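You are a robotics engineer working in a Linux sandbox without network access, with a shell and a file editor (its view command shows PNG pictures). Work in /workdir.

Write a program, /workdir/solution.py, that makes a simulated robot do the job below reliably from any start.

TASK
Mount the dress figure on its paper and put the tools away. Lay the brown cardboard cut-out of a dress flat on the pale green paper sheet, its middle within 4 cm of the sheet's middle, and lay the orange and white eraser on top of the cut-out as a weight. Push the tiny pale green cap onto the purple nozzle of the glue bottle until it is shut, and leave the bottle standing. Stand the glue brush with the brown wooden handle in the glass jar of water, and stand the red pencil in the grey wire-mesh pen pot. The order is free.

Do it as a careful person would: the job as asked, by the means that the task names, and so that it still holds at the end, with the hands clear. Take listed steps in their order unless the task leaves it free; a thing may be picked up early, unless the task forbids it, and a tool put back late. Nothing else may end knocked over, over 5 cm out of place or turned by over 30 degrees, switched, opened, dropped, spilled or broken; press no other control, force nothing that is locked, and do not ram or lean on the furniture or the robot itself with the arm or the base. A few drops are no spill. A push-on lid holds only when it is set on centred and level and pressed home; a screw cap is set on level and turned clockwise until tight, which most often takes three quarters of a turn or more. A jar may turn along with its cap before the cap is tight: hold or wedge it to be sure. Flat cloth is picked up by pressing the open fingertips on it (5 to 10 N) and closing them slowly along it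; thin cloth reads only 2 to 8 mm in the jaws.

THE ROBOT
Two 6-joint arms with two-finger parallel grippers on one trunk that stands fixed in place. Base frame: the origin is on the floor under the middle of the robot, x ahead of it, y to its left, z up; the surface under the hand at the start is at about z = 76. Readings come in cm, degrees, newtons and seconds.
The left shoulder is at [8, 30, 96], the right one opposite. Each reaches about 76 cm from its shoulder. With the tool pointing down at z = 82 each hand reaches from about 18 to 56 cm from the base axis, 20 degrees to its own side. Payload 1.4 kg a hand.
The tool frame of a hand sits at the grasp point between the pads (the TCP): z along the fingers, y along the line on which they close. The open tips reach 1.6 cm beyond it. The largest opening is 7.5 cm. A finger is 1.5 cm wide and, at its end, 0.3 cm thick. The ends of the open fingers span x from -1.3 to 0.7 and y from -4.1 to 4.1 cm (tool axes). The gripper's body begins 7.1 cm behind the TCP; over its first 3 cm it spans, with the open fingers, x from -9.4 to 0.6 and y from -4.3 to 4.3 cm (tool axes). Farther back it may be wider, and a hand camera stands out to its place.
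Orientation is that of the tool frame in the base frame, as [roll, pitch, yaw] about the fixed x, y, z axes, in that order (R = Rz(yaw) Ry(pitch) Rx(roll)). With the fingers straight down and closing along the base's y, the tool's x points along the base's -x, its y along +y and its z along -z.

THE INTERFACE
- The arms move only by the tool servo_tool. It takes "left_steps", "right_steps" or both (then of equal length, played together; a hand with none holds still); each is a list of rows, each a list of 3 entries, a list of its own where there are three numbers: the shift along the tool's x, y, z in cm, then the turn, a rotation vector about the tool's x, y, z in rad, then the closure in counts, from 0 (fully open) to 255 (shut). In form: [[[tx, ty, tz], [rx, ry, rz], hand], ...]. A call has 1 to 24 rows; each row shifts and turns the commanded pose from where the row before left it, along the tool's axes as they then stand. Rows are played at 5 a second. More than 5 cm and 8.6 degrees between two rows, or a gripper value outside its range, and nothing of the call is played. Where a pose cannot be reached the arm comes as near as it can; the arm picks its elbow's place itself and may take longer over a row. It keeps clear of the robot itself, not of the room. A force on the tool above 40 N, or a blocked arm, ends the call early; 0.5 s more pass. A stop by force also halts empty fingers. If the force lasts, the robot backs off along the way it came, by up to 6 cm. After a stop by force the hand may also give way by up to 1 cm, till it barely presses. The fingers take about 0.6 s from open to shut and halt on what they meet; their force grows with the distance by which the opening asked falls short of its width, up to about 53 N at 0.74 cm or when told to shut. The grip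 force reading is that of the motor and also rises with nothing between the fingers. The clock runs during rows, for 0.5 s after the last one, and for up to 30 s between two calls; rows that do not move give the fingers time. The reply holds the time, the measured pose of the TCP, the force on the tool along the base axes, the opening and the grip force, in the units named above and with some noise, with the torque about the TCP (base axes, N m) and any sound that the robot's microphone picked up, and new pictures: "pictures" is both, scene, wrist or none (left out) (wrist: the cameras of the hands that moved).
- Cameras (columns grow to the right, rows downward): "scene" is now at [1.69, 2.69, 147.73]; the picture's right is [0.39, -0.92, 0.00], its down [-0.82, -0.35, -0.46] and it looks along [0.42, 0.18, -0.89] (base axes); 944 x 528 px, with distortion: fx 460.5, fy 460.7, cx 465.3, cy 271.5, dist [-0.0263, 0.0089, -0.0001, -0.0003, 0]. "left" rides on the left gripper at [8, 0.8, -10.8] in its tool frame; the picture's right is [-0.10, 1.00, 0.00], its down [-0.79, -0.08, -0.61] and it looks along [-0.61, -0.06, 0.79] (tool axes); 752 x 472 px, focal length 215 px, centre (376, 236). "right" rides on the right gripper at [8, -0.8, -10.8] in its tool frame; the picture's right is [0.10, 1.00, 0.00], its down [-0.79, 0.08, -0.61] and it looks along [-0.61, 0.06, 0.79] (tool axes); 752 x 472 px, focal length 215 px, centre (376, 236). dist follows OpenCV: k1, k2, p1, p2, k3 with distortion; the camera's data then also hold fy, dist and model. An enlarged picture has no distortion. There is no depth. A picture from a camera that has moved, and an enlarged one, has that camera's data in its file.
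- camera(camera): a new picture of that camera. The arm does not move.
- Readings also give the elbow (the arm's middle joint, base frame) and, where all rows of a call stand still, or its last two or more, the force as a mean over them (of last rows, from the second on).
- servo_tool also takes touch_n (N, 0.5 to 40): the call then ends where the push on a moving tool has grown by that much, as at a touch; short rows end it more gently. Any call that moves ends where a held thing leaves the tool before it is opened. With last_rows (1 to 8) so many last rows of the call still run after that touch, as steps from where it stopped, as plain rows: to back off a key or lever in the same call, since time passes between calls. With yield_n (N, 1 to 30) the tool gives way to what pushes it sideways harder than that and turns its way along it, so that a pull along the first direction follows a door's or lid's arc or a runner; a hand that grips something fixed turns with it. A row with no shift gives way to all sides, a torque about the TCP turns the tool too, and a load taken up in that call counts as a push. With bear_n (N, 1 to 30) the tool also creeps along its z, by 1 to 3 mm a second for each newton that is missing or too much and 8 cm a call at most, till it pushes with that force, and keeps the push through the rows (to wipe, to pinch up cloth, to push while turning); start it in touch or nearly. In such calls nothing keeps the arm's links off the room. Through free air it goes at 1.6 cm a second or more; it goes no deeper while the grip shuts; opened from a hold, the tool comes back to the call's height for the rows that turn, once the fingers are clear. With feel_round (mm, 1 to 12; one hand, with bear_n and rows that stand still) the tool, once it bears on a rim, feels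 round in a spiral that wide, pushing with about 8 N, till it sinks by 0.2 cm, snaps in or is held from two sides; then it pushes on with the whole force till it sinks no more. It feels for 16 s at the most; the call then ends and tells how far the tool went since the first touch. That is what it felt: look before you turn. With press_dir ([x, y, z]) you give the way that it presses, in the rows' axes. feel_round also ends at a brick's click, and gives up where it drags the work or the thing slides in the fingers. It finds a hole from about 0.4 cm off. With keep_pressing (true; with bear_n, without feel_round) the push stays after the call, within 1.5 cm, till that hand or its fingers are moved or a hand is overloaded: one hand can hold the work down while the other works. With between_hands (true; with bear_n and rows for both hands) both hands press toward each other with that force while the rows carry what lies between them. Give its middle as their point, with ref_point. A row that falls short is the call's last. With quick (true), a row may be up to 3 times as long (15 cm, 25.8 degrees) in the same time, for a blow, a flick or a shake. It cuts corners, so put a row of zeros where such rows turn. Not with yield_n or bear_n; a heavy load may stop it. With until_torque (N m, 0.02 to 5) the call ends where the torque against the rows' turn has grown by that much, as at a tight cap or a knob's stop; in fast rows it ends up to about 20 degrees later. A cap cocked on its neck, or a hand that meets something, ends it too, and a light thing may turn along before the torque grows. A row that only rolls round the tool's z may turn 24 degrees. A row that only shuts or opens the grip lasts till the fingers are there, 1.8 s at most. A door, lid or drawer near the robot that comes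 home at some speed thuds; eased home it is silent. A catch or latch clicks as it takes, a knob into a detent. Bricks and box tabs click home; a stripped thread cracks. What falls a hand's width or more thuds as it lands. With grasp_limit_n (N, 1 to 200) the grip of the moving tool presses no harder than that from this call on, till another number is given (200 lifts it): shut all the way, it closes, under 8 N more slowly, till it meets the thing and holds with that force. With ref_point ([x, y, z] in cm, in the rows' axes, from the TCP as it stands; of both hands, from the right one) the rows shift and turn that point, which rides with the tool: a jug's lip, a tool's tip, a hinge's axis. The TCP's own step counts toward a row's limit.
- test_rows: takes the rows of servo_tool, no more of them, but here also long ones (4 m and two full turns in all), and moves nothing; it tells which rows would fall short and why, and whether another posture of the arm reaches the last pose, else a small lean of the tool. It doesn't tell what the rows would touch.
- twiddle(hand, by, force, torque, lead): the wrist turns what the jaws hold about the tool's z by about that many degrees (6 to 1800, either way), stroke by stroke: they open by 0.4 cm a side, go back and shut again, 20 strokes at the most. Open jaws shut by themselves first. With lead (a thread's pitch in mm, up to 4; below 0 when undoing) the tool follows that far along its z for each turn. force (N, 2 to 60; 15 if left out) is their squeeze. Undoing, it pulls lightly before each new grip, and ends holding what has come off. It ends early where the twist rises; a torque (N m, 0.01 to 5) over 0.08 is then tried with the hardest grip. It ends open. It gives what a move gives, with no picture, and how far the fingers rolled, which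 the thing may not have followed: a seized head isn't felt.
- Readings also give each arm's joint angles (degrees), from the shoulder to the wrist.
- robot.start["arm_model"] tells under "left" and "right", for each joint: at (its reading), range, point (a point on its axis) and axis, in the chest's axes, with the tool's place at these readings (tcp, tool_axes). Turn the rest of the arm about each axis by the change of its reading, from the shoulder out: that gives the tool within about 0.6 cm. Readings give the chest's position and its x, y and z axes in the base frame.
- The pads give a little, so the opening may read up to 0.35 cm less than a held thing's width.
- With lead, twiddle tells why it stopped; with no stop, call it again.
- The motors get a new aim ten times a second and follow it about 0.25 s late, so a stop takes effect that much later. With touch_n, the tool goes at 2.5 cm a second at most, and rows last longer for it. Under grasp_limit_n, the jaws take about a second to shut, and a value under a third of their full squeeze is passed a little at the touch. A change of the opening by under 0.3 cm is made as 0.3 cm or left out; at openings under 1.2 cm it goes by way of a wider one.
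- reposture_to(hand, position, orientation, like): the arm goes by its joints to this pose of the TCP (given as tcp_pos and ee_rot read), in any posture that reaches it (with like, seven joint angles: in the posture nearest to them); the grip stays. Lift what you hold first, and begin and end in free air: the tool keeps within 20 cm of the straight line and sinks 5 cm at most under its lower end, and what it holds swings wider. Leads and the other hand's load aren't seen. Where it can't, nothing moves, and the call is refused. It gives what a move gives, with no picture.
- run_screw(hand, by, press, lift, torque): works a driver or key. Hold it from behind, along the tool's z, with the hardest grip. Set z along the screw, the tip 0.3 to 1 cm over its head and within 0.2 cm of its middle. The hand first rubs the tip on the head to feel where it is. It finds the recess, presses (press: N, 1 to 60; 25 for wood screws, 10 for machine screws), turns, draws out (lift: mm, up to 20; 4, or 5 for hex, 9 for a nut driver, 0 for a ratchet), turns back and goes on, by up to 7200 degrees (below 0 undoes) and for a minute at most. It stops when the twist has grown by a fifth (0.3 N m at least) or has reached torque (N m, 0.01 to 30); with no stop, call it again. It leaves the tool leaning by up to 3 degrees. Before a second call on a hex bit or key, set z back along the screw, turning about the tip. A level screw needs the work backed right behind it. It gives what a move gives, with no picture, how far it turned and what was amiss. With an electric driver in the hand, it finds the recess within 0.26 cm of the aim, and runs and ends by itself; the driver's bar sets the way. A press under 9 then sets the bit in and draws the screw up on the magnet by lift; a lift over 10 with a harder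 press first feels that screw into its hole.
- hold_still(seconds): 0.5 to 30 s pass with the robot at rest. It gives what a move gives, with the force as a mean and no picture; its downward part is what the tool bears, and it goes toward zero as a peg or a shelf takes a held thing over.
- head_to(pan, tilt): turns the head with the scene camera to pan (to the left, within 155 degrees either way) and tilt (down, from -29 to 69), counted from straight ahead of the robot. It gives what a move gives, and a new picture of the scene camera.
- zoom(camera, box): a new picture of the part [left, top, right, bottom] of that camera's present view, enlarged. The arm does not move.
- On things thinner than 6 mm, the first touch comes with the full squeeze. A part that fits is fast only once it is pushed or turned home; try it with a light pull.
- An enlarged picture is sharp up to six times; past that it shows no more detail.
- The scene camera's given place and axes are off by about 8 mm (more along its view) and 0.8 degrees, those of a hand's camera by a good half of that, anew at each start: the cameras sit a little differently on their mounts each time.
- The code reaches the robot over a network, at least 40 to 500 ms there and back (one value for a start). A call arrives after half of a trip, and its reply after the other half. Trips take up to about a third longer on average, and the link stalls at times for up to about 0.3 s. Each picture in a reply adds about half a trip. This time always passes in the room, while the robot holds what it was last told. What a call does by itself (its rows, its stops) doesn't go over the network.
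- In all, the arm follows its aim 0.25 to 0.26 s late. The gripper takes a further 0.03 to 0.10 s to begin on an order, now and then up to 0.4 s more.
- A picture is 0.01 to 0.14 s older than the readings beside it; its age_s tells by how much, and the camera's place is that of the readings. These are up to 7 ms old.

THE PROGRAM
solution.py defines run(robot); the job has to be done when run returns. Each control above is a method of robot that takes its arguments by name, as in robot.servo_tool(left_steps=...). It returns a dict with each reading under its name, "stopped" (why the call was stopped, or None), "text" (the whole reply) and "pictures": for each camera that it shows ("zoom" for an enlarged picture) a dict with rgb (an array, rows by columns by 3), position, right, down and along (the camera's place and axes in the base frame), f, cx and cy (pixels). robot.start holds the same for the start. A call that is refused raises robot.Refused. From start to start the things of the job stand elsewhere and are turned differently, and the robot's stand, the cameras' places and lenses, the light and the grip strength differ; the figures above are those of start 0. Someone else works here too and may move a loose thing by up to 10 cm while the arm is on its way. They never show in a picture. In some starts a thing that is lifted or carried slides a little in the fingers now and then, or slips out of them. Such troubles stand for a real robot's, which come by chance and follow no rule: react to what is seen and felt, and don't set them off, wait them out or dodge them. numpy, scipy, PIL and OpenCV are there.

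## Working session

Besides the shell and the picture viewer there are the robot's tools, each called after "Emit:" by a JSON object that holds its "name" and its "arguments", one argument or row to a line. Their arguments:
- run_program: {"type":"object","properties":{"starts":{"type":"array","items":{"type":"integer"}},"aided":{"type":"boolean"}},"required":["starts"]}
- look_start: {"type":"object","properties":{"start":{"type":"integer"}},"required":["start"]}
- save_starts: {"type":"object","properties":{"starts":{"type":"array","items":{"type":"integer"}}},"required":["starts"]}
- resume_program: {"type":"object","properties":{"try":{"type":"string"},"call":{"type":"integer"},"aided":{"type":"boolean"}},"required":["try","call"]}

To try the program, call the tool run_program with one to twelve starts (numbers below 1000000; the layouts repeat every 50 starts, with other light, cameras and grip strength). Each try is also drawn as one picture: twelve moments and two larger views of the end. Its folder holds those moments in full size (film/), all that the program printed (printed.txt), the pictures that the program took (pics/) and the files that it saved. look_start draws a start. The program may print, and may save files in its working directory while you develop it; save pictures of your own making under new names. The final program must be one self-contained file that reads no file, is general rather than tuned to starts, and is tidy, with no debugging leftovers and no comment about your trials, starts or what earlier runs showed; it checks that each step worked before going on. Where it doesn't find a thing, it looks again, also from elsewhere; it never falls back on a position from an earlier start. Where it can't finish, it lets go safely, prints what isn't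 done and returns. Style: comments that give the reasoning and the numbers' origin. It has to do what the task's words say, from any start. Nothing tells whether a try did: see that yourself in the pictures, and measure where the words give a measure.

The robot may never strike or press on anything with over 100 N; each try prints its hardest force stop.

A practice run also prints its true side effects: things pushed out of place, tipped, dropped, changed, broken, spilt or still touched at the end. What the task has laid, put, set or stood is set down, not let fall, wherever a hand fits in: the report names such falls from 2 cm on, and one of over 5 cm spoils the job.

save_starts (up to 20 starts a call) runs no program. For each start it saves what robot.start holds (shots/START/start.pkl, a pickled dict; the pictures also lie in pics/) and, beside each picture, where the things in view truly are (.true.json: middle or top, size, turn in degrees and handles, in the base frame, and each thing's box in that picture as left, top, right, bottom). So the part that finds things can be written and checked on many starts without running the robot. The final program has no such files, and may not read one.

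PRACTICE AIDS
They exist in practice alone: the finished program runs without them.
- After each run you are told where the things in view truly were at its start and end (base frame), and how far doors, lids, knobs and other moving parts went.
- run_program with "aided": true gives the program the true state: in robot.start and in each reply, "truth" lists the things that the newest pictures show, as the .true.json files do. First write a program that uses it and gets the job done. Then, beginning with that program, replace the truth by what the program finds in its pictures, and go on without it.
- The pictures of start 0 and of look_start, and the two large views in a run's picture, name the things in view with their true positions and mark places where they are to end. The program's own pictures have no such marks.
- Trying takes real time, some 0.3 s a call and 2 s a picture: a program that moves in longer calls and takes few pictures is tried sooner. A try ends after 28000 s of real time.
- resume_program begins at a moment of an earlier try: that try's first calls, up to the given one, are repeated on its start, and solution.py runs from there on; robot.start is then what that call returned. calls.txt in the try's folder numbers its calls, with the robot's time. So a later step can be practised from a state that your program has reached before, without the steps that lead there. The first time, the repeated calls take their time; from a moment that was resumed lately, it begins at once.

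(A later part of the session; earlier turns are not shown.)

```bash
cd /workdir; cat dev/parts/28_body.py dev/parts/30_motion.py
```

```text
# ---------------------------------------------------------------- keeping clear

NO_LOAD = np.zeros((0, 4))


def hand_spheres(width):
    """Rows of centre and radius, in tool axes, that fill the hand at an opening.

    A finger is a plate that widens from 1.4 cm at its tip to 10 cm at the palm, and thickens
    from 0.3 to 2.4 cm. Behind the palm come the motor, and the camera on its boom.
    """
    spheres = []
    for z, r, back, count in ((1.35, 0.25, -0.7, 2), (0, 0.4, -2.1, 3), (-1.6, 0.65, -3.6, 3),
                              (-3.3, 0.9, -5.2, 4), (-5.2, 1.2, -8.6, 4)):
        spheres += [(x, side * (width / 2 + r), z, r) for x in np.linspace(0.65 - r, back, count) for side in (-1, 1)]
    spheres += [(x, y, -7.3, 1.4) for x in np.linspace(-0.6, -8.4, 4) for y in (-3, 0, 3)]
    return np.array(spheres + [(-4.4, 0, -11, 3.2), (-4.4, 0, -14.5, 3.2), (1, 0, -12.2, 1.5),
                               (5, 0, -12.2, 1.5), (8.8, 0, -11.9, 2.8)])


def arm_spheres(chain, q):
    """Centres and radii along the arm, from the wrist's motor back to the upper arm."""
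    shoulder, elbow, wrist, pivot, link, _ = chain.skeleton(q)
    centres = [pivot - 5 * link[..., 0], pivot - 8 * link[..., 0], pivot]
    centres += [wrist + (elbow - wrist) * t for t in (0, 0.2, 0.4, 0.6, 0.8, 1)]
    centres += [elbow + (shoulder - elbow) * 0.25]
    return np.stack(centres, -2), np.array([3.5, 3.5, 3.5, 4.5, 4, 4, 4, 4.5, 5.5, 4.5])


def load_spheres(shape, hold):
    """Spheres, in tool axes, that fill a thing held at the pose `hold` in the tool's frame."""
    bulk = shape.bulk or [(-shape.reach, shape.reach, 1.0)]
    return np.array([[*(hold.p + x * hold.R[:, 0]), r] for low, high, r in bulk
                     for x in np.linspace(low + r, high - r, 2 + int((high - low) / 3))])


def outside(beyond):
    """The signed distance to a box or cylinder, from the distances beyond each pair of its faces."""
    return norm(np.maximum(beyond, 0)) + np.minimum(beyond.max(-1), 0)


class Space:
    """The room for an arm at one opening and with one load, among the given things."""

    FLOOR = TABLE + 15.0                # travel above this passes over the bottle, the tallest thing
    # The robot's plate, by middle and half size. On it stand the mast and the arms' bases.
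    PLATE = np.array([[0.0, 0.0, np.mean(PLATE_LEVELS)], [EDGE, 43.2, np.ptp(PLATE_LEVELS) / 2]])
    EXITS = list(itertools.product([5, 10], rad([0, 55, -55])))     # ways out from under it: shift ahead, and yaw
    POSTS = [(np.array([0.0, 0.0, 116.0]), UP, 30.0, 3.5), (np.array([6.0, 30.0, 92.0]), UP, 7.0, 5.5),
             (np.array([6.0, -30.0, 92.0]), UP, 7.0, 5.5)]

    def __init__(self, arm, things, width, load=NO_LOAD):
        self.arm, self.chain = arm, arm.chain
        self.hand, self.loaded = np.vstack([hand_spheres(width), load]), len(load)
        self.cylinders = self.POSTS + [(thing.at((low + high) / 2), thing.R[:, 0], (high - low) / 2, r)
                                       for thing in things if thing.p is not None for low, high, r in thing.shape.bulk]

    def spheres(self, q):
        """Centres and radii: of the hand, of its load, and of the arm."""
        p, R = self.chain.pose(q)
        links, radii = arm_spheres(self.chain, q)
        return np.concatenate([p[..., None, :] + self.hand[:, :3] @ inverse(R), links], -2), np.r_[self.hand[:, 3], radii]

    def gaps(self, q):
        """For each posture: the least gap to anything, and the height of the lowest point."""
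        points, radii = self.spheres(q)
        (hand, links), link_radii = np.split(points, [len(self.hand)], -2), radii[len(self.hand):]
        gap = outside(np.abs(points - self.PLATE[0]) - self.PLATE[1])
        for middle, axis, half, radius in self.cylinders:
            along = (points - middle) @ axis
            out = np.stack([np.abs(along) - half, norm(points - middle - along[..., None] * axis) - radius], -1)
            gap = np.minimum(gap, outside(out))
        # The fingers' ends and the load may meet the table; the hand may not meet its own arm.
        height = points[..., 2] - TABLE
        raised = np.r_[self.hand[:len(self.hand) - self.loaded, 2] < -3, [False] * self.loaded, link_radii > 0]
        gap = np.minimum(gap, np.where(raised, height, 99)) - radii
        free = (self.hand[:, 2] > -6) | (self.hand[:, 0] > 4)
        own = norm(hand[..., free, None, :] - links[..., None, 4:, :]) - self.hand[free, 3, None] - link_radii[4:]
        return np.minimum(gap.min(-1), own.min((-1, -2))), (points[..., 2] - radii).min(-1)

    def slack(self, q):
        """Degrees to the nearest joint limit; the arm follows badly within 14 of a straight elbow."""
        low = np.maximum(self.chain.low, [-9, -9, rad(14) - self.chain.bend, -9, -9, -9])
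        motors = q - self.arm.offset
        return np.nan_to_num(np.degrees(np.minimum(motors - low, self.chain.high - motors)).min(-1), nan=-99)

    def strain(self, q):
        """A cost for each posture: it grows near limits and obstacles, and is infinite at them.

        A tightly folded arm costs too, as it is too stiff to touch things lightly.
        """
        slack = self.slack(q)
        cost, usable = np.full(slack.shape, np.inf), slack > 2
        gap = self.gaps(q[usable])[0]
        tight = 3 * ramp(gap, 3, 0.5) ** 2 + 4 * ramp(gap, 0.5, 0)
        cost[usable] = np.where(gap > 0, 2 * ramp(slack[usable], 14, 2) ** 2 + tight, np.inf)
        return cost + 3 * np.nan_to_num(ramp(q[..., 2], rad(128), rad(155))) ** 2

    def route(self, start, goal):
        """Joint waypoints that keep clear and do their travel above the floor level.

        The shortest way is sought in a graph of both ends, raised copies of them and a few high postures.
        """
        nodes = [start, goal]
        for q in (start, goal):
            p, R = self.chain.pose(q)
            inward = unit((self.chain.base - p) * [1, 1, 0])
            nodes += [self.chain.solve(p + side + up * UP, R) for up in (0, 5, 10, 15, 22)
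                      for side in (0 * UP, 4 * inward, 10 * inward, [5, 0, 0])][1:]
            if p[0] < EDGE + 15:
                nodes += [self.chain.solve(p + [ahead, 0, up], turn(2, yaw) @ R)
                          for ahead, yaw in self.EXITS for up in (0, 15)]
            nodes += [np.r_[q[0], rad([shoulder, 70, 60]), share * q[4:]] for shoulder in (5, 25) for share in (0, 1)]
        nodes = np.array(nodes)
        nodes = np.vstack([nodes[:2], nodes[2:][np.isfinite(self.strain(nodes[2:]))]])
        # An end that is tight or low already must not bar every way from it.
        gaps, lowest = self.gaps(nodes[:2])
        needed, ground = min(1.0, gaps.min() - 0.2), min(TABLE + 2.0, lowest.min() - 0.3)
        first, second = np.triu_indices(len(nodes), 1)
        q = np.linspace(nodes[first], nodes[second], 7)
        gap, low = self.gaps(q)
        steps = np.diff(self.chain.pose(q)[0], axis=0)
        turning = np.abs(q[1] - q[0]).max(-1)
        danger = 6 * ramp(low, self.FLOOR, self.FLOOR - 8) + 6 * ramp(gap, 4, 0.5) ** 2
        lengths = (norm(steps) + 10 * turning + (danger[1:] + danger[:-1]) / 2 * (norm(steps[..., :2]) + 10 * turning))
        graph = np.zeros((len(nodes),) * 2)
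        graph[first, second] = np.where((gap.min(0) > needed) & (low.min(0) > ground), 3 + lengths.sum(0), 0)
        while True:
            before = dijkstra(graph, directed=False, indices=1, return_predecessors=True)[1]
            if before[0] < 0:
                raise Trouble("there is no clear way")
            way = [0]
            while way[-1] != 1:
                way.append(before[way[-1]])
            gap, low = self.gaps(np.linspace(nodes[way[:-1]], nodes[way[1:]], 40))
            blocked = np.flatnonzero((gap.min(0) <= needed) | (low.min(0) <= ground))
            if len(blocked) == 0:
                return nodes[way[1:]]
            for k in blocked:
                graph[way[k], way[k + 1]] = graph[way[k + 1], way[k]] = 0


# ---------------------------------------------------------------- moving the arms

class Arm:
    """One arm. `motors` are its readings; `q` and `pose` are corrected by the calibration.

    Each joint acts as a spring toward its command, against dry friction. So a command is put
    ahead by the joint's play in the direction of travel, and further ahead to make a force.
    """

    PLAY = rad([0.2, 0.65, 0.4, 0.3, 0.35, 0.3])            # measured by reversing each joint
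    STICKY = [(1, rad(0.7)), (0, rad(0.35)), (2, rad(0.5))]     # joints, and the least moves that they follow
    STIFFNESS = np.array([8e3, 8e3, 8e3, 1e3, 1e3, 1e3])    # N cm per radian, measured by pressing on the table
    FULL = 7.5                                              # the largest opening

    def __init__(self, rig, side):
        start = rig.robot.start
        self.rig, self.side = rig, side
        self.nominal = Chain(start, side)                           # as the robot reckons
        self.chain, self.offset = Chain(start, side), np.zeros(6)   # as calibrated
        self.motors = self.command = self.nominal.read(start, side)
        p, R = self.nominal.pose(self.motors)
        eye, axes = camera_pose(start["pictures"][side])
        self.mount = R.T @ (eye - p), R.T @ axes
        self.closure, self.anchored = 0, False

    @property
    def q(self):
        return self.motors + self.offset

    @property
    def pose(self):
        return self.chain.pose(self.q)

    @property
    def width(self):
        return self.rig.reply[self.side + "_width"]

    def commands(self, path, pace):
        """One command for each row along the joint waypoints, eased in and out.

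        At pace 1 a row is 4 cm or 7 degrees (the limits are 5 cm and 8.6 degrees).
        """
        path = np.vstack([self.motors, np.reshape(path, (-1, 6)) - self.offset])
        dense = np.vstack([path[:1]] + [np.linspace(a, b, 13)[1:] for a, b in zip(path, path[1:])])
        p, R = self.chain.pose(dense)
        turns = np.maximum(norm(rotvec(inverse(R[:-1]) @ R[1:])), np.abs(np.diff(dense, axis=0)).max(1))
        length = np.r_[0, np.cumsum(np.maximum(norm(np.diff(p, axis=0)) / 4, turns / rad(7)) / pace + 1e-9)]
        shares = np.r_[0.45, np.ones(int(length[-1] + 0.2)), 0.6, 0.25]
        marks = np.r_[0, np.cumsum(shares)] / shares.sum() * length[-1]
        aims = np.column_stack([np.interp(marks, length, joint) for joint in dense.T])
        commands, lead = [], np.zeros(6)        # a joint that is to stand still is left slack, so that it cannot jerk
        for before, aim in zip(aims, aims[1:]):
            pull = np.clip(np.abs(aim - before) / rad(0.05), 0, 1)
            lead = lead + pull * (self.PLAY * np.sign(aim - before) - lead)
            commands.append(aim + lead)
        return commands

    def rows(self, commands):
        """The rows that lead through the commands; a step too long for one row is split."""
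        chain = [self.command]
        for command in commands:
            (a, b), (A, B) = self.chain.pose(np.array([chain[-1], command]))
            count = 1 + int(max(norm(b - a) / 4.8, norm(rotvec(A.T @ B)) / rad(8.3)))
            chain += list(np.linspace(chain[-1], command, count + 1)[1:])
        p, R = self.chain.pose(np.array(chain))
        shifts, turns = apply(inverse(R[:-1]), np.diff(p, axis=0)), rotvec(inverse(R[:-1]) @ R[1:])
        return [[shift.tolist(), turned.tolist(), self.closure] for shift, turned in zip(shifts, turns)]

    def anchor(self):
        """Gives the command as a whole pose: rows are relative, and each stop sets it anew, by a little."""
        p, R = self.nominal.pose(self.command)
        self.rig.call(self.rig.robot.reposture_to, hand=self.side, position=p.tolist(),
                      orientation=Rotation.from_matrix(R).as_euler("xyz", degrees=True).tolist(),
                      like=list(self.rig.reply[self.side + "_joint angles"]))
        self.anchored = True

    def travel(self, space, q, pace=1.0):
        self.rig.send({self: self.commands(space.route(self.q, q), pace)}, rest=1)

    def reach(self, p, R):
        q = self.chain.solve(p, R)
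        if not np.isfinite(q).all():
            raise Trouble("the arm cannot reach along its way")
        return q

    def slide(self, goal, R=None, pace=0.4):
        """Moves the TCP in a straight line, at the attitude R or else the present one."""
        p, now = self.pose
        line = np.linspace(p, goal, 2 + int(norm(goal - p) / 1.5))[1:]
        self.rig.send({self: self.commands(self.reach(line, now if R is None else R), pace)})

    def inch(self, goal, R=None, pace=0.3):
        """A short, exact move. A heavy joint that would move too little to break free is left alone,
        and the lighter ones make up for it, which turns the tool by a degree or two.
        """
        q, free = self.reach(goal, self.pose[1] if R is None else R), np.array([1, 1, 1, 1, 1, 0])
        for joint, least in self.STICKY:
            if abs(q[joint] - self.q[joint]) < least:
                q[joint], free[joint] = self.q[joint], 0
                J = self.chain.jacobian(q)[:3] * free
                q += J.T @ np.linalg.solve(J @ J.T + 25 * np.eye(3), goal - self.chain.pose(q)[0])
        self.rig.send({self: self.commands(q, pace)})

    def settle(self, goal, across, upward):
        """Trims what friction leaves of the TCP's error, till it is within the two tolerances."""
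        for _ in range(4):
            miss = goal - self.pose[0]
            if abs(miss[2]) > upward:
                self.inch(goal)
            elif norm(miss[:2]) > across:
                self.inch(goal - miss[2] * UP)

    def lead(self, force):
        """How far each joint's command must be ahead for the tool to push with a force."""
        return force @ self.chain.jacobian(self.q)[:3] / self.STIFFNESS

    def bear(self, force):
        """Makes the hand, where it is, bear down with this force."""
        self.rig.send({self: list(np.linspace(self.command, self.motors + self.lead(-force * UP), 5)[1:])})

    def touch_down(self, goal, R, beyond=1.6):
        """Lowers to `goal` and on by up to `beyond` till the hand meets something, and bears on that with 4 N.

        A step is what 2 N bend the arm by, but no less than friction leaves; lagging by one is a touch.
        """
        step = np.clip(self.chain.jacobian(self.q)[2] @ self.lead(2 * UP), 0.3, 0.4)
        for depth in np.arange(step, beyond + step / 2, step):
            self.slide(goal - depth * UP, R, 0.12)
            if self.pose[0][2] > goal[2] - depth + 0.9 * step:
                return self.bear(4)

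    def push(self, q, force):
        """Presses straight down with `force` from the posture q, or till the robot stops it, then lets up."""
        with contextlib.suppress(Trouble):
            self.rig.send({self: list(np.linspace(self.command, q - self.offset + self.lead(-force * UP), 9)[1:])}, rest=2)
        self.bear(0)

    def open(self, width, rows=1):
        """Sets the opening, over several rows where the fingers are to part gently."""
        for step in np.linspace(self.width, width, rows + 1)[1:]:
            self.closure = int(255 * np.clip(1 - step / self.FULL, 0, 1))
            self.rig.send({self: [self.command]})

    def shut(self, squeeze):
        self.closure = 255
        self.rig.send({self: [self.command]}, rest=3, grasp_limit_n=squeeze)


class Rig:
    """The robot with its calibration: plays commands and takes pictures."""

    def __init__(self, robot):
        self.robot, self.reply, self.heard = robot, robot.start, []
        self.arms = [Arm(self, "left"), Arm(self, "right")]
        self.calibration = Calibration(self.arms)

    def note(self, reply):
        self.reply = reply
        self.heard.append(reply.get("heard") or "")
        for arm in self.arms:
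            arm.motors = arm.nominal.read(reply, arm.side)

    def call(self, move, **arguments):
        """Makes a move and notes its readings; a move that is refused or cut short is trouble."""
        try:
            self.note(move(**arguments))
        except self.robot.Refused as refusal:
            raise Trouble(refusal) from None
        if self.reply["stopped"] or "out of reach" in self.reply["text"]:
            for arm in self.arms:       # the robot has put its commands back to where the arms are
                arm.command, arm.anchored = arm.motors, False
            raise Trouble(self.reply["stopped"] or "a pose was out of reach")

    def send(self, commands, rest=0, **options):
        """Plays each arm's commands, all arms together, then `rest` still rows."""
        rows = {arm: arm.rows(own) for arm, own in commands.items()}
        count = max(map(len, rows.values())) + rest
        for arm, own in rows.items():
            own += [[[0, 0, 0], [0, 0, 0], arm.closure]] * (count - len(own))
        for part in np.array_split(np.arange(count), -(-count // 24)):
            steps = {arm.side + "_steps": own[part[0]:part[-1] + 1] for arm, own in rows.items()}
            self.call(self.robot.servo_tool, **steps, **options)
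        for arm, own in commands.items():
            arm.command = own[-1]

    def view(self, picture, arm=None, white=None):
        if arm:
            return View(picture, lambda view: self.calibration.hand_camera_pose(arm, view.motors + view.sag), arm, white)
        given = camera_pose(picture)
        return View(picture, lambda view: self.calibration.scene_pose(given), white=white)

    def look(self, arm=None):
        """A picture from an arm's hand, or else from the head."""
        camera = arm.side if arm else "scene"
        return self.view(self.robot.camera(camera=camera)["pictures"][camera], arm)

    def zoom(self, view, point, radius):
        """An enlargement that shows `radius` round a point; the camera must not have moved since `view`."""
        half = np.clip(view.f[0] * radius / norm(point - view.p), view.size[1] / 12, view.size[1] / 2)
        half = half * view.size / view.size[1]
        middle = np.clip(view.project(point), half, view.size - half)
        reply = self.robot.zoom(camera=view.arm.side if view.arm else "scene",
                                box=np.rint(np.r_[middle - half, middle + half]).astype(int).tolist())
        return self.view(reply["pictures"]["zoom"], view.arm, view.white)
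```

```bash
cd /workdir; cat dev/parts/10_kin.py dev/parts/25_see.py
```

```text
import contextlib
import copy
import itertools

import cv2
import numpy as np
from scipy import ndimage
from scipy.sparse.csgraph import dijkstra
from scipy.spatial.transform import Rotation

# Lengths are in cm, angles in radians unless a name or a comment says degrees.
TABLE = 76.0
EDGE, PLATE_LEVELS = 15.3, (80.0, 86.0)     # the plate that bears the arms juts over the table: its front and its faces
UP = np.array([0.0, 0.0, 1.0])
DOWN = np.diag([-1.0, 1.0, -1.0])       # the tool's axes with the fingers straight down
rad = np.radians


class Trouble(Exception):
    """A step did not work out; the job may look again and retry."""


# ---------------------------------------------------------------- geometry

def norm(v):
    return np.linalg.norm(v, axis=-1)


def unit(v):
    return np.asarray(v) / np.maximum(norm(v), 1e-9)[..., None]


def wrap(angle):
    return (angle + np.pi) % (2 * np.pi) - np.pi


def turn(axis, angle):
    """Rotation matrices about x, y or z (axis 0, 1, 2), one for each angle."""
    angle = np.asarray(angle, float)
    i, j = (axis + 1) % 3, (axis + 2) % 3
    R = np.zeros(angle.shape + (3, 3))
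    R[..., axis, axis] = 1
    R[..., i, i] = R[..., j, j] = np.cos(angle)
    R[..., j, i] = np.sin(angle)
    R[..., i, j] = -np.sin(angle)
    return R


def rot(vector):
    return Rotation.from_rotvec(vector).as_matrix()


def rotvec(R):
    return Rotation.from_matrix(R).as_rotvec()


def ramp(x, zero, one):
    return np.clip((x - zero) / (one - zero), 0, 1)


def apply(R, v):
    """R @ v for stacks of matrices and of vectors."""
    return (R @ np.asarray(v, float)[..., None])[..., 0]


def inverse(R):
    return np.swapaxes(R, -1, -2)


def heading(yaw):
    return np.stack([np.cos(yaw), np.sin(yaw), np.zeros_like(yaw)], -1)


def grid(*axes):
    """All combinations of the values on the axes, as one flat array for each axis."""
    return [a.ravel() for a in np.meshgrid(*[np.asarray(a, float) for a in axes], indexing="ij")]


class Poses:
    """One pose or a stack of them, with a cost for each."""

    def __init__(self, p, R, cost=0.0):
        self.p, self.R = np.asarray(p, float), np.asarray(R, float)
        self.cost = cost + np.zeros(self.p.shape[:-1])

    def __getitem__(self, k):
        return Poses(self.p[k], self.R[k], self.cost[k])


class Chain:
    """Closed-form kinematics of one arm, with the sizes of robot.start["arm_model"].

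    The joints are counted alike for both arms: azimuth, shoulder, elbow, wrist pitch,
    wrist swing (0 is straight) and roll. Within the joints' ranges a pose has one solution.
    """

    USED = [0, 1, 3, 4, 5, 6]           # the readings hold a seventh joint that is fixed

    def __init__(self, start, side):
        model = start["arm_model"][side]
        mirror = 1.0 if side == "left" else -1.0
        self.sign = np.array([-mirror, 1, 1, 1, -mirror, -mirror])
        limits = self.joints(np.transpose(model["range"]))
        self.low, self.high = limits.min(0), limits.max(0)
        at = self.joints(model["at"])
        base, shoulder, elbow, wrist, swing, _ = (np.array(model["point"])[self.USED]
                                                  + start["chest position"])
        self.base = np.array([base[0], base[1], shoulder[2]])
        self.lead = norm(shoulder - self.base)
        self.upper, self.fore = norm(elbow - shoulder), norm(wrist - elbow)
        self.bend = np.arccos((wrist - elbow)[2] / self.fore) - at[1] - at[2]
        link = apply(turn(2, at[0]) @ turn(1, at[1:4].sum()), UP)
        self.link = (swing - wrist) @ link
        tcp = np.array(model["tcp"]) + start["chest position"]
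        self.tool = np.array(model["tool_axes"]) @ (tcp - wrist - self.link * link) * [1, 0, 1]

    def joints(self, readings):
        return rad(np.asarray(readings, float)[..., self.USED] - [0, 0, 0, 0, 90, 0]) * self.sign

    def skeleton(self, q):
        """Shoulder, elbow, wrist and the hand's pivot; the axes of the wrist link and the tool."""
        q = np.asarray(q, float)
        plane = turn(2, q[..., 0])
        shoulder = self.base + self.lead * plane[..., 0]
        elbow = shoulder + self.upper * (plane @ turn(1, q[..., 1]))[..., 2]
        wrist = elbow + self.fore * (plane @ turn(1, q[..., 1] + q[..., 2] + self.bend))[..., 2]
        link = plane @ turn(1, q[..., 1:4].sum(-1))
        pivot = wrist + self.link * link[..., 2]
        return shoulder, elbow, wrist, pivot, link, link @ turn(0, q[..., 4]) @ turn(2, q[..., 5])

    def pose(self, q):
        *_, pivot, _, R = self.skeleton(q)
        return pivot + R @ self.tool, R

    def solve(self, p, R):
        """The joints for a pose; out of reach, the elbow's angle is NaN."""
        pivot = p - R @ self.tool - self.base
        azimuth = np.arctan2(pivot[..., 1], pivot[..., 0])
        M = turn(2, -azimuth) @ R
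        swing = np.arcsin(np.clip(-M[..., 1, 2], -1, 1))
        pitch = np.arctan2(M[..., 0, 2], M[..., 2, 2]) % (2 * np.pi)
        roll = np.arctan2(M[..., 1, 0], M[..., 1, 1])
        out = norm(pivot[..., :2]) - self.lead - self.link * np.sin(pitch)
        up = pivot[..., 2] - self.link * np.cos(pitch)
        cosine = (out**2 + up**2 - self.upper**2 - self.fore**2) / (2 * self.upper * self.fore)
        fold = np.arccos(np.where(np.abs(cosine) <= 1, cosine, np.nan))
        shoulder = np.arctan2(out, up) - np.arctan2(self.fore * np.sin(fold),
                                                    self.upper + self.fore * np.cos(fold))
        elbow = fold - self.bend
        return np.stack([azimuth, shoulder, elbow, pitch - shoulder - elbow, swing, roll], -1)

    def jacobian(self, q):
        """Shift and turn of the tool (6 rows) for each joint (6 columns)."""
        p, R = self.pose(q)
        ps, Rs = self.pose(q + 1e-4 * np.eye(6))
        return np.hstack([ps - p, rotvec(Rs @ R.T)]).T / 1e-4

    def read(self, reply, side):
        """The motors' angles. Joints are read to 0.1 degrees only; the TCP's 0.1 mm sharpens them."""
        q = self.joints(reply[side + "_joint angles"])
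        miss = np.array(reply[side + "_tcp_pos"]) - self.pose(q)[0]
        J = self.jacobian(q)[:3]
        return q + J.T @ np.linalg.solve(J @ J.T + 100 * np.eye(3), miss)


# ---------------------------------------------------------------- finding things

class Edge:
    """Points on the border of a patch of one colour, with their outward normals.

    An edge that faces away from the camera is seen `rise` higher (the top of a side wall).
    `depth` is how far inward from each point the patch has its middle.
    """

    def __init__(self, colour, weight, points, normals, depth, rise=0.0):
        self.colour, self.weight, self.rise = colour, weight, rise
        self.points, self.normals = np.float32(points), np.float32(normals)
        self.depth = np.float32(np.broadcast_to(depth, len(points)))


def slab(colour, profile, low, high, count):
    """The edge of a flat thing, symmetric about its x axis; `profile` lists (x, half width)."""
    half = np.array(profile, float)
    loop = np.vstack([half, half[::-1] * [1, -1], half[:1]])
    length = np.r_[0, np.cumsum(norm(np.diff(loop, axis=0)))]
    at = (np.arange(count) + 0.5) / count * length[-1]
    here, ahead = (np.column_stack([np.interp(s, length, c) for c in loop.T] + [np.full(count, low)])
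                   for s in (at, at + 0.01))
    return Edge(colour, 1.0, here, unit(np.cross(UP, ahead - here)), half[:, 1].max() / 2, high - low)


def arc(colour, weight, x, radius, middle, half=80, count=7, outward=1, depth=9.0, lip=0.0):
    """Part of a circle round a thing's x axis; angles are degrees from the side facing the camera.

    `lip` leans the normals along the axis, so that the edge also shows from the side.
    """
    out = turn(0, rad(middle + np.linspace(-half, half, count))) @ UP
    return Edge(colour, weight, radius * out + [x, 0, 0], unit(outward * out + [lip, 0, 0]), min(radius, depth))


def flanks(colour, weight, profile, count):
    """The two side lines of a round thing; `profile` lists (x, radius)."""
    stations, radii = np.transpose(profile)
    x, side = grid(np.linspace(stations[0], stations[-1], 2 * count + 1)[1::2], [-1, 1])
    radius = np.interp(x, stations, radii)
    return Edge(colour, weight, np.column_stack([x, radius * side, 0 * x]), np.outer(side, [0, 1, 0]), radius)


def end(colour, weight, x, outward):
    return Edge(colour, weight, [[x, 0, 0]], [[outward, 0, 0]], 1.0)


def cap_edges(x):
    """The cap, a cone 2.3 cm long, with its open rim at x."""
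    rim, top = (x, 0.75), (x + 2.3, 0.52)
    return [flanks("mint", 1, [rim, top], 4), arc("mint", 0.8, *rim, 0, lip=-0.7), arc("mint", 0.8, *top, 180, lip=0.7)]


class Shape:
    """What a thing looks like. Its x axis is its long one; round things spin on it to face a camera.

    On the table it has the attitude `rest`, its origin `level` above the top, and looks the same again
    after a turn by `symmetry` (0: any turn). The first edge's colour shows `core` above its origin,
    or `ring` to one side of that where something may lie on it.
    `bulk` lists cylinders (from x, to x, radius) that hold it. A score of `sure` is a clear sighting.
    """

    def __init__(self, edges, bulk, sure, symmetry=0.0, flat=False, rest=np.eye(3), level=0.0,
                 core=0.0, ring=0.0, step=0.5):
        self.edges, self.bulk, self.sure, self.flat = edges, bulk, sure, flat
        self.symmetry, self.rest, self.level, self.step = symmetry, rest, level, step
        self.cores = core * UP + np.unique(ring * heading(rad(np.arange(0, 360, 45))), axis=0)
        self.reach = max(norm((edge.points @ rest.T)[:, :2]).max() for edge in edges)
        self.turns = np.arange(0, symmetry, min(1.3 * step / self.reach, 0.3)) if symmetry else np.zeros(1)
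        self.slides = np.diag([1, 1, 1, 1, 1, 1 / self.reach])[[0, 1, 5] if symmetry else [0, 1]]

    def score(self, view, p, R, gap):
        """For each pose, the share of the outline that shows as a step in colour (1: all of it)."""
        p = np.reshape(p, (-1, 3))
        eye, R = view.p - p, np.broadcast_to(R, (len(p), 3, 3))
        if not self.flat:
            side = unit(np.cross(eye, R[..., 0])) * np.copysign(1, np.sum(eye * R[..., 0], -1, keepdims=True))
            R = np.stack([R[..., 0], side, np.cross(R[..., 0], side)], -1)
        axes, origin = np.float32(inverse(R) @ view.R), np.float32(-eye @ view.R)[:, None]
        total = 0.0
        for edge in self.edges:
            points, normals = edge.points @ axes + origin, edge.normals @ axes
            if edge.rise:
                points += edge.rise * axes[:, 2:] * (np.sum(points * normals, -1, keepdims=True) > 0)
            pairs = np.stack([points - np.minimum(gap, edge.depth)[:, None] * normals, points + gap * normals])
            inner, outer = sample(view.colour(edge.colour), view.image(pairs), np.nan)
            step = np.nan_to_num(inner - outer)
            soft = 0.08 if edge.colour == "grey" else 0.4      # glass and mesh are faint
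            # Of the sheet only a corner may show: then it is where it plainly is not that tells its long side.
            missing = 0.7 * (inner < 0.2) if edge.colour == "sheet" else 0
            total = total + edge.weight * np.mean((1 + soft) * step / (np.abs(step) + soft) - missing, -1)
        return total / sum(edge.weight for edge in self.edges)

    def search(self, view, middle, radius, count=3):
        """The likeliest poses on the table within `radius` of `middle`, from one picture."""
        x, y = grid(*[np.arange(-radius, radius, self.step)] * 2)
        p = np.column_stack([x + middle[0], y + middle[1], np.full(len(x), TABLE + self.level)])
        shown = np.any(sample(view.colour(self.edges[0].colour), view.project(p[:, None] + self.cores)) > 0.3, 1)
        p, Rs = p[shown & (np.hypot(x, y) < radius)], turn(2, self.turns) @ self.rest
        scores = np.array([self.score(view, p, R, self.step) for R in Rs] if len(p) else [[]])
        found = []
        while len(found) < count and scores.size and scores.max() > min(0.25, 0.7 * self.sure):
            k, i = np.unravel_index(scores.argmax(), scores.shape)
            found.append((p[i], Rs[k]))
            scores[:, norm(p - p[i]) < 3] = 0
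        return found

    def refine(self, views, p, R, moves, gaps):
        """Climbs the score over `moves` (rows of shift and turn for a step of 1 cm), ever finer."""
        steps = np.transpose(grid(*[[0, -1, 1]] * len(moves))) @ moves
        for gap in gaps:
            for size in (gap, gap / 2, gap / 4):
                for _ in range(5):
                    ps, Rs = p + size * steps[:, :3], rot(size * steps[:, 3:]) @ R
                    best = sum(self.score(view, ps, Rs, gap) for view in views).argmax()
                    p, R = ps[best], Rs[best]
                    if best == 0:
                        break
        return p, R


# Sizes in cm, measured on enlarged pictures.
UPRIGHT = turn(1, -np.pi / 2)
DRESS = [(-8.6, 2.4), (-8.2, 2.35), (-7.65, 0.65), (-3.95, 0.65), (-3.8, 3.35), (-1.5, 3.25), (0.3, 2.7),
         (1.75, 1.95), (2.85, 1.3), (4.5, 1.65), (6.2, 2.2), (6.95, 0.6), (8.0, 0.75), (8.6, 0.3)]
SEAT, TIP = 10.9, 12.8                  # the heights of the shut cap's rim and of the nozzle's tip
BOTTLE = [flanks("purple", 1, [(9.3, 1.12), (10.5, 1.1)], 3), arc("purple", 1, 9.3, 1.12, 0),
          flanks("label", 0.8, [(2, 1.95), (6, 1.95)], 4)]
BOTTLE_BULK = [(0, 8.5, 2.0), (8.5, 10.5, 1.2), (10.5, 13.1, 0.6)]
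SHAPES = {
    "sheet": Shape([slab("sheet", [(-14.75, 10.5), (14.75, 10.5)], 0.1, 0.1, 80)], [], 0.25, np.pi, True,
                   ring=10.0, step=1.5),
    "cut-out": Shape([slab("brown", DRESS, 0.2, 0.3, 56)], [], 0.55, 2 * np.pi, True, core=0.3, step=0.6),
    # Only the orange sleeve stands out; the white end juts 2.3 cm from one of its ends.
    "eraser": Shape([slab("orange", [(-1.95, 1.1), (1.95, 1.1)], -0.6, 0.6, 24)], [(-4.2, 4.2, 1.0)], 0.5,
                    np.pi, True, level=0.6, core=0.6, step=0.4),
    "pencil": Shape([flanks("red", 1, [(-6.7, 0.39), (6.7, 0.39)], 12), end("red", 0.1, -6.7, -1),
                     end("red", 0.1, 6.7, 1)], [(-8.8, 8.8, 0.4)], 0.6, np.pi, level=0.4),
    "brush": Shape([flanks("brown", 1, [(-9.2, 0.2), (-1, 0.55), (2, 0.58), (4.8, 0.48)], 10),
                    flanks("brown", 0.3, [(7.1, 0.85), (9.2, 0.9)], 2), end("brown", 0.1, -9.2, -1),
                    end("brown", 0.1, 4.8, 1), end("brown", 0.1, 7.1, -1), end("brown", 0.1, 9.2, 1)],
                   [(-9.2, 9.2, 0.7)], 0.72, 2 * np.pi, level=0.6),
    "cap": Shape(cap_edges(0), [(0, 2.3, 0.75)], 0.65, rest=UPRIGHT, core=1.2, step=0.3),
    "fallen cap": Shape(cap_edges(0), [(0, 2.3, 0.75)], 0.76, 2 * np.pi, rest=turn(1, 0.1), level=0.75, step=0.3),
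    "bottle": Shape(BOTTLE + [arc("purple", 0.7, 10.5, 1.1, 180), flanks("purple", 0.5, [(11.6, 0.33), (12.8, 0.17)], 3)],
                    BOTTLE_BULK, 0.42, rest=UPRIGHT, core=10.0, step=0.4),
    "shut bottle": Shape(BOTTLE + cap_edges(SEAT), BOTTLE_BULK, 0.42, rest=UPRIGHT, core=10.2, ring=0.9, step=0.3),
    # The jar shows by the water in it, which stands 4.4 cm high, and by its rim.
    "jar": Shape([arc("grey", 1.5, 4.4, 3.2, 180, count=11), arc("grey", 0.7, 4.4, 3.2, 0, 50),
                  flanks("grey", 0.7, [(0.6, 3.3), (4.4, 3.3)], 4), arc("grey", 0.7, 0.4, 3.2, 0),
                  arc("grey", 1, 8.7, 3.3, 180, count=11, depth=0.2),
                  arc("grey", 0.7, 8.5, 2.9, 180, 60, outward=-1, depth=0.2)],
                 [(0, 8.8, 3.5)], 0.47, rest=UPRIGHT, core=4.4, step=0.4),
    "pot": Shape([arc("grey", 1, 0.8, 4.1, 180), arc("grey", 1, 0.1, 4.15, 0),
                  flanks("grey", 1, [(1, 4.1), (9, 4.1)], 5), arc("grey", 1, 9.6, 4.15, 180, count=11, depth=0.2),
                  arc("grey", 1, 9.0, 3.8, 180, 60, outward=-1, depth=0.2),
                  arc("grey", 1, 9.4, 3.65, 0, 60, outward=-1, depth=0.2)],
                 [(0, 9.8, 4.1)], 0.5, rest=UPRIGHT, core=0.5, step=0.4),
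}


class Thing:
    """A thing of the job, the shapes that it may take, and its shape and pose as last seen (None: lost)."""

    def __init__(self, *names):
        self.name, self.shapes = names[0], [SHAPES[name] for name in names]
        self.shape, self.p, self.R = self.shapes[0], None, None
        self.shown = np.inf             # its score in the head's picture when it was last found
        self.laid = False               # set down by a hand since it was last gripped, and not let fall
        self.vessel = None              # what it has been stood in
        self.fast = False               # snapped onto another thing, and so no longer followed

    @property
    def pose(self):
        return Poses(self.p, self.R)

    def at(self, x):
        return self.p + x * self.R[:, 0]

    def score(self, view):
        return self.shape.score(view, self.p, self.R, 0.5)[0]
```

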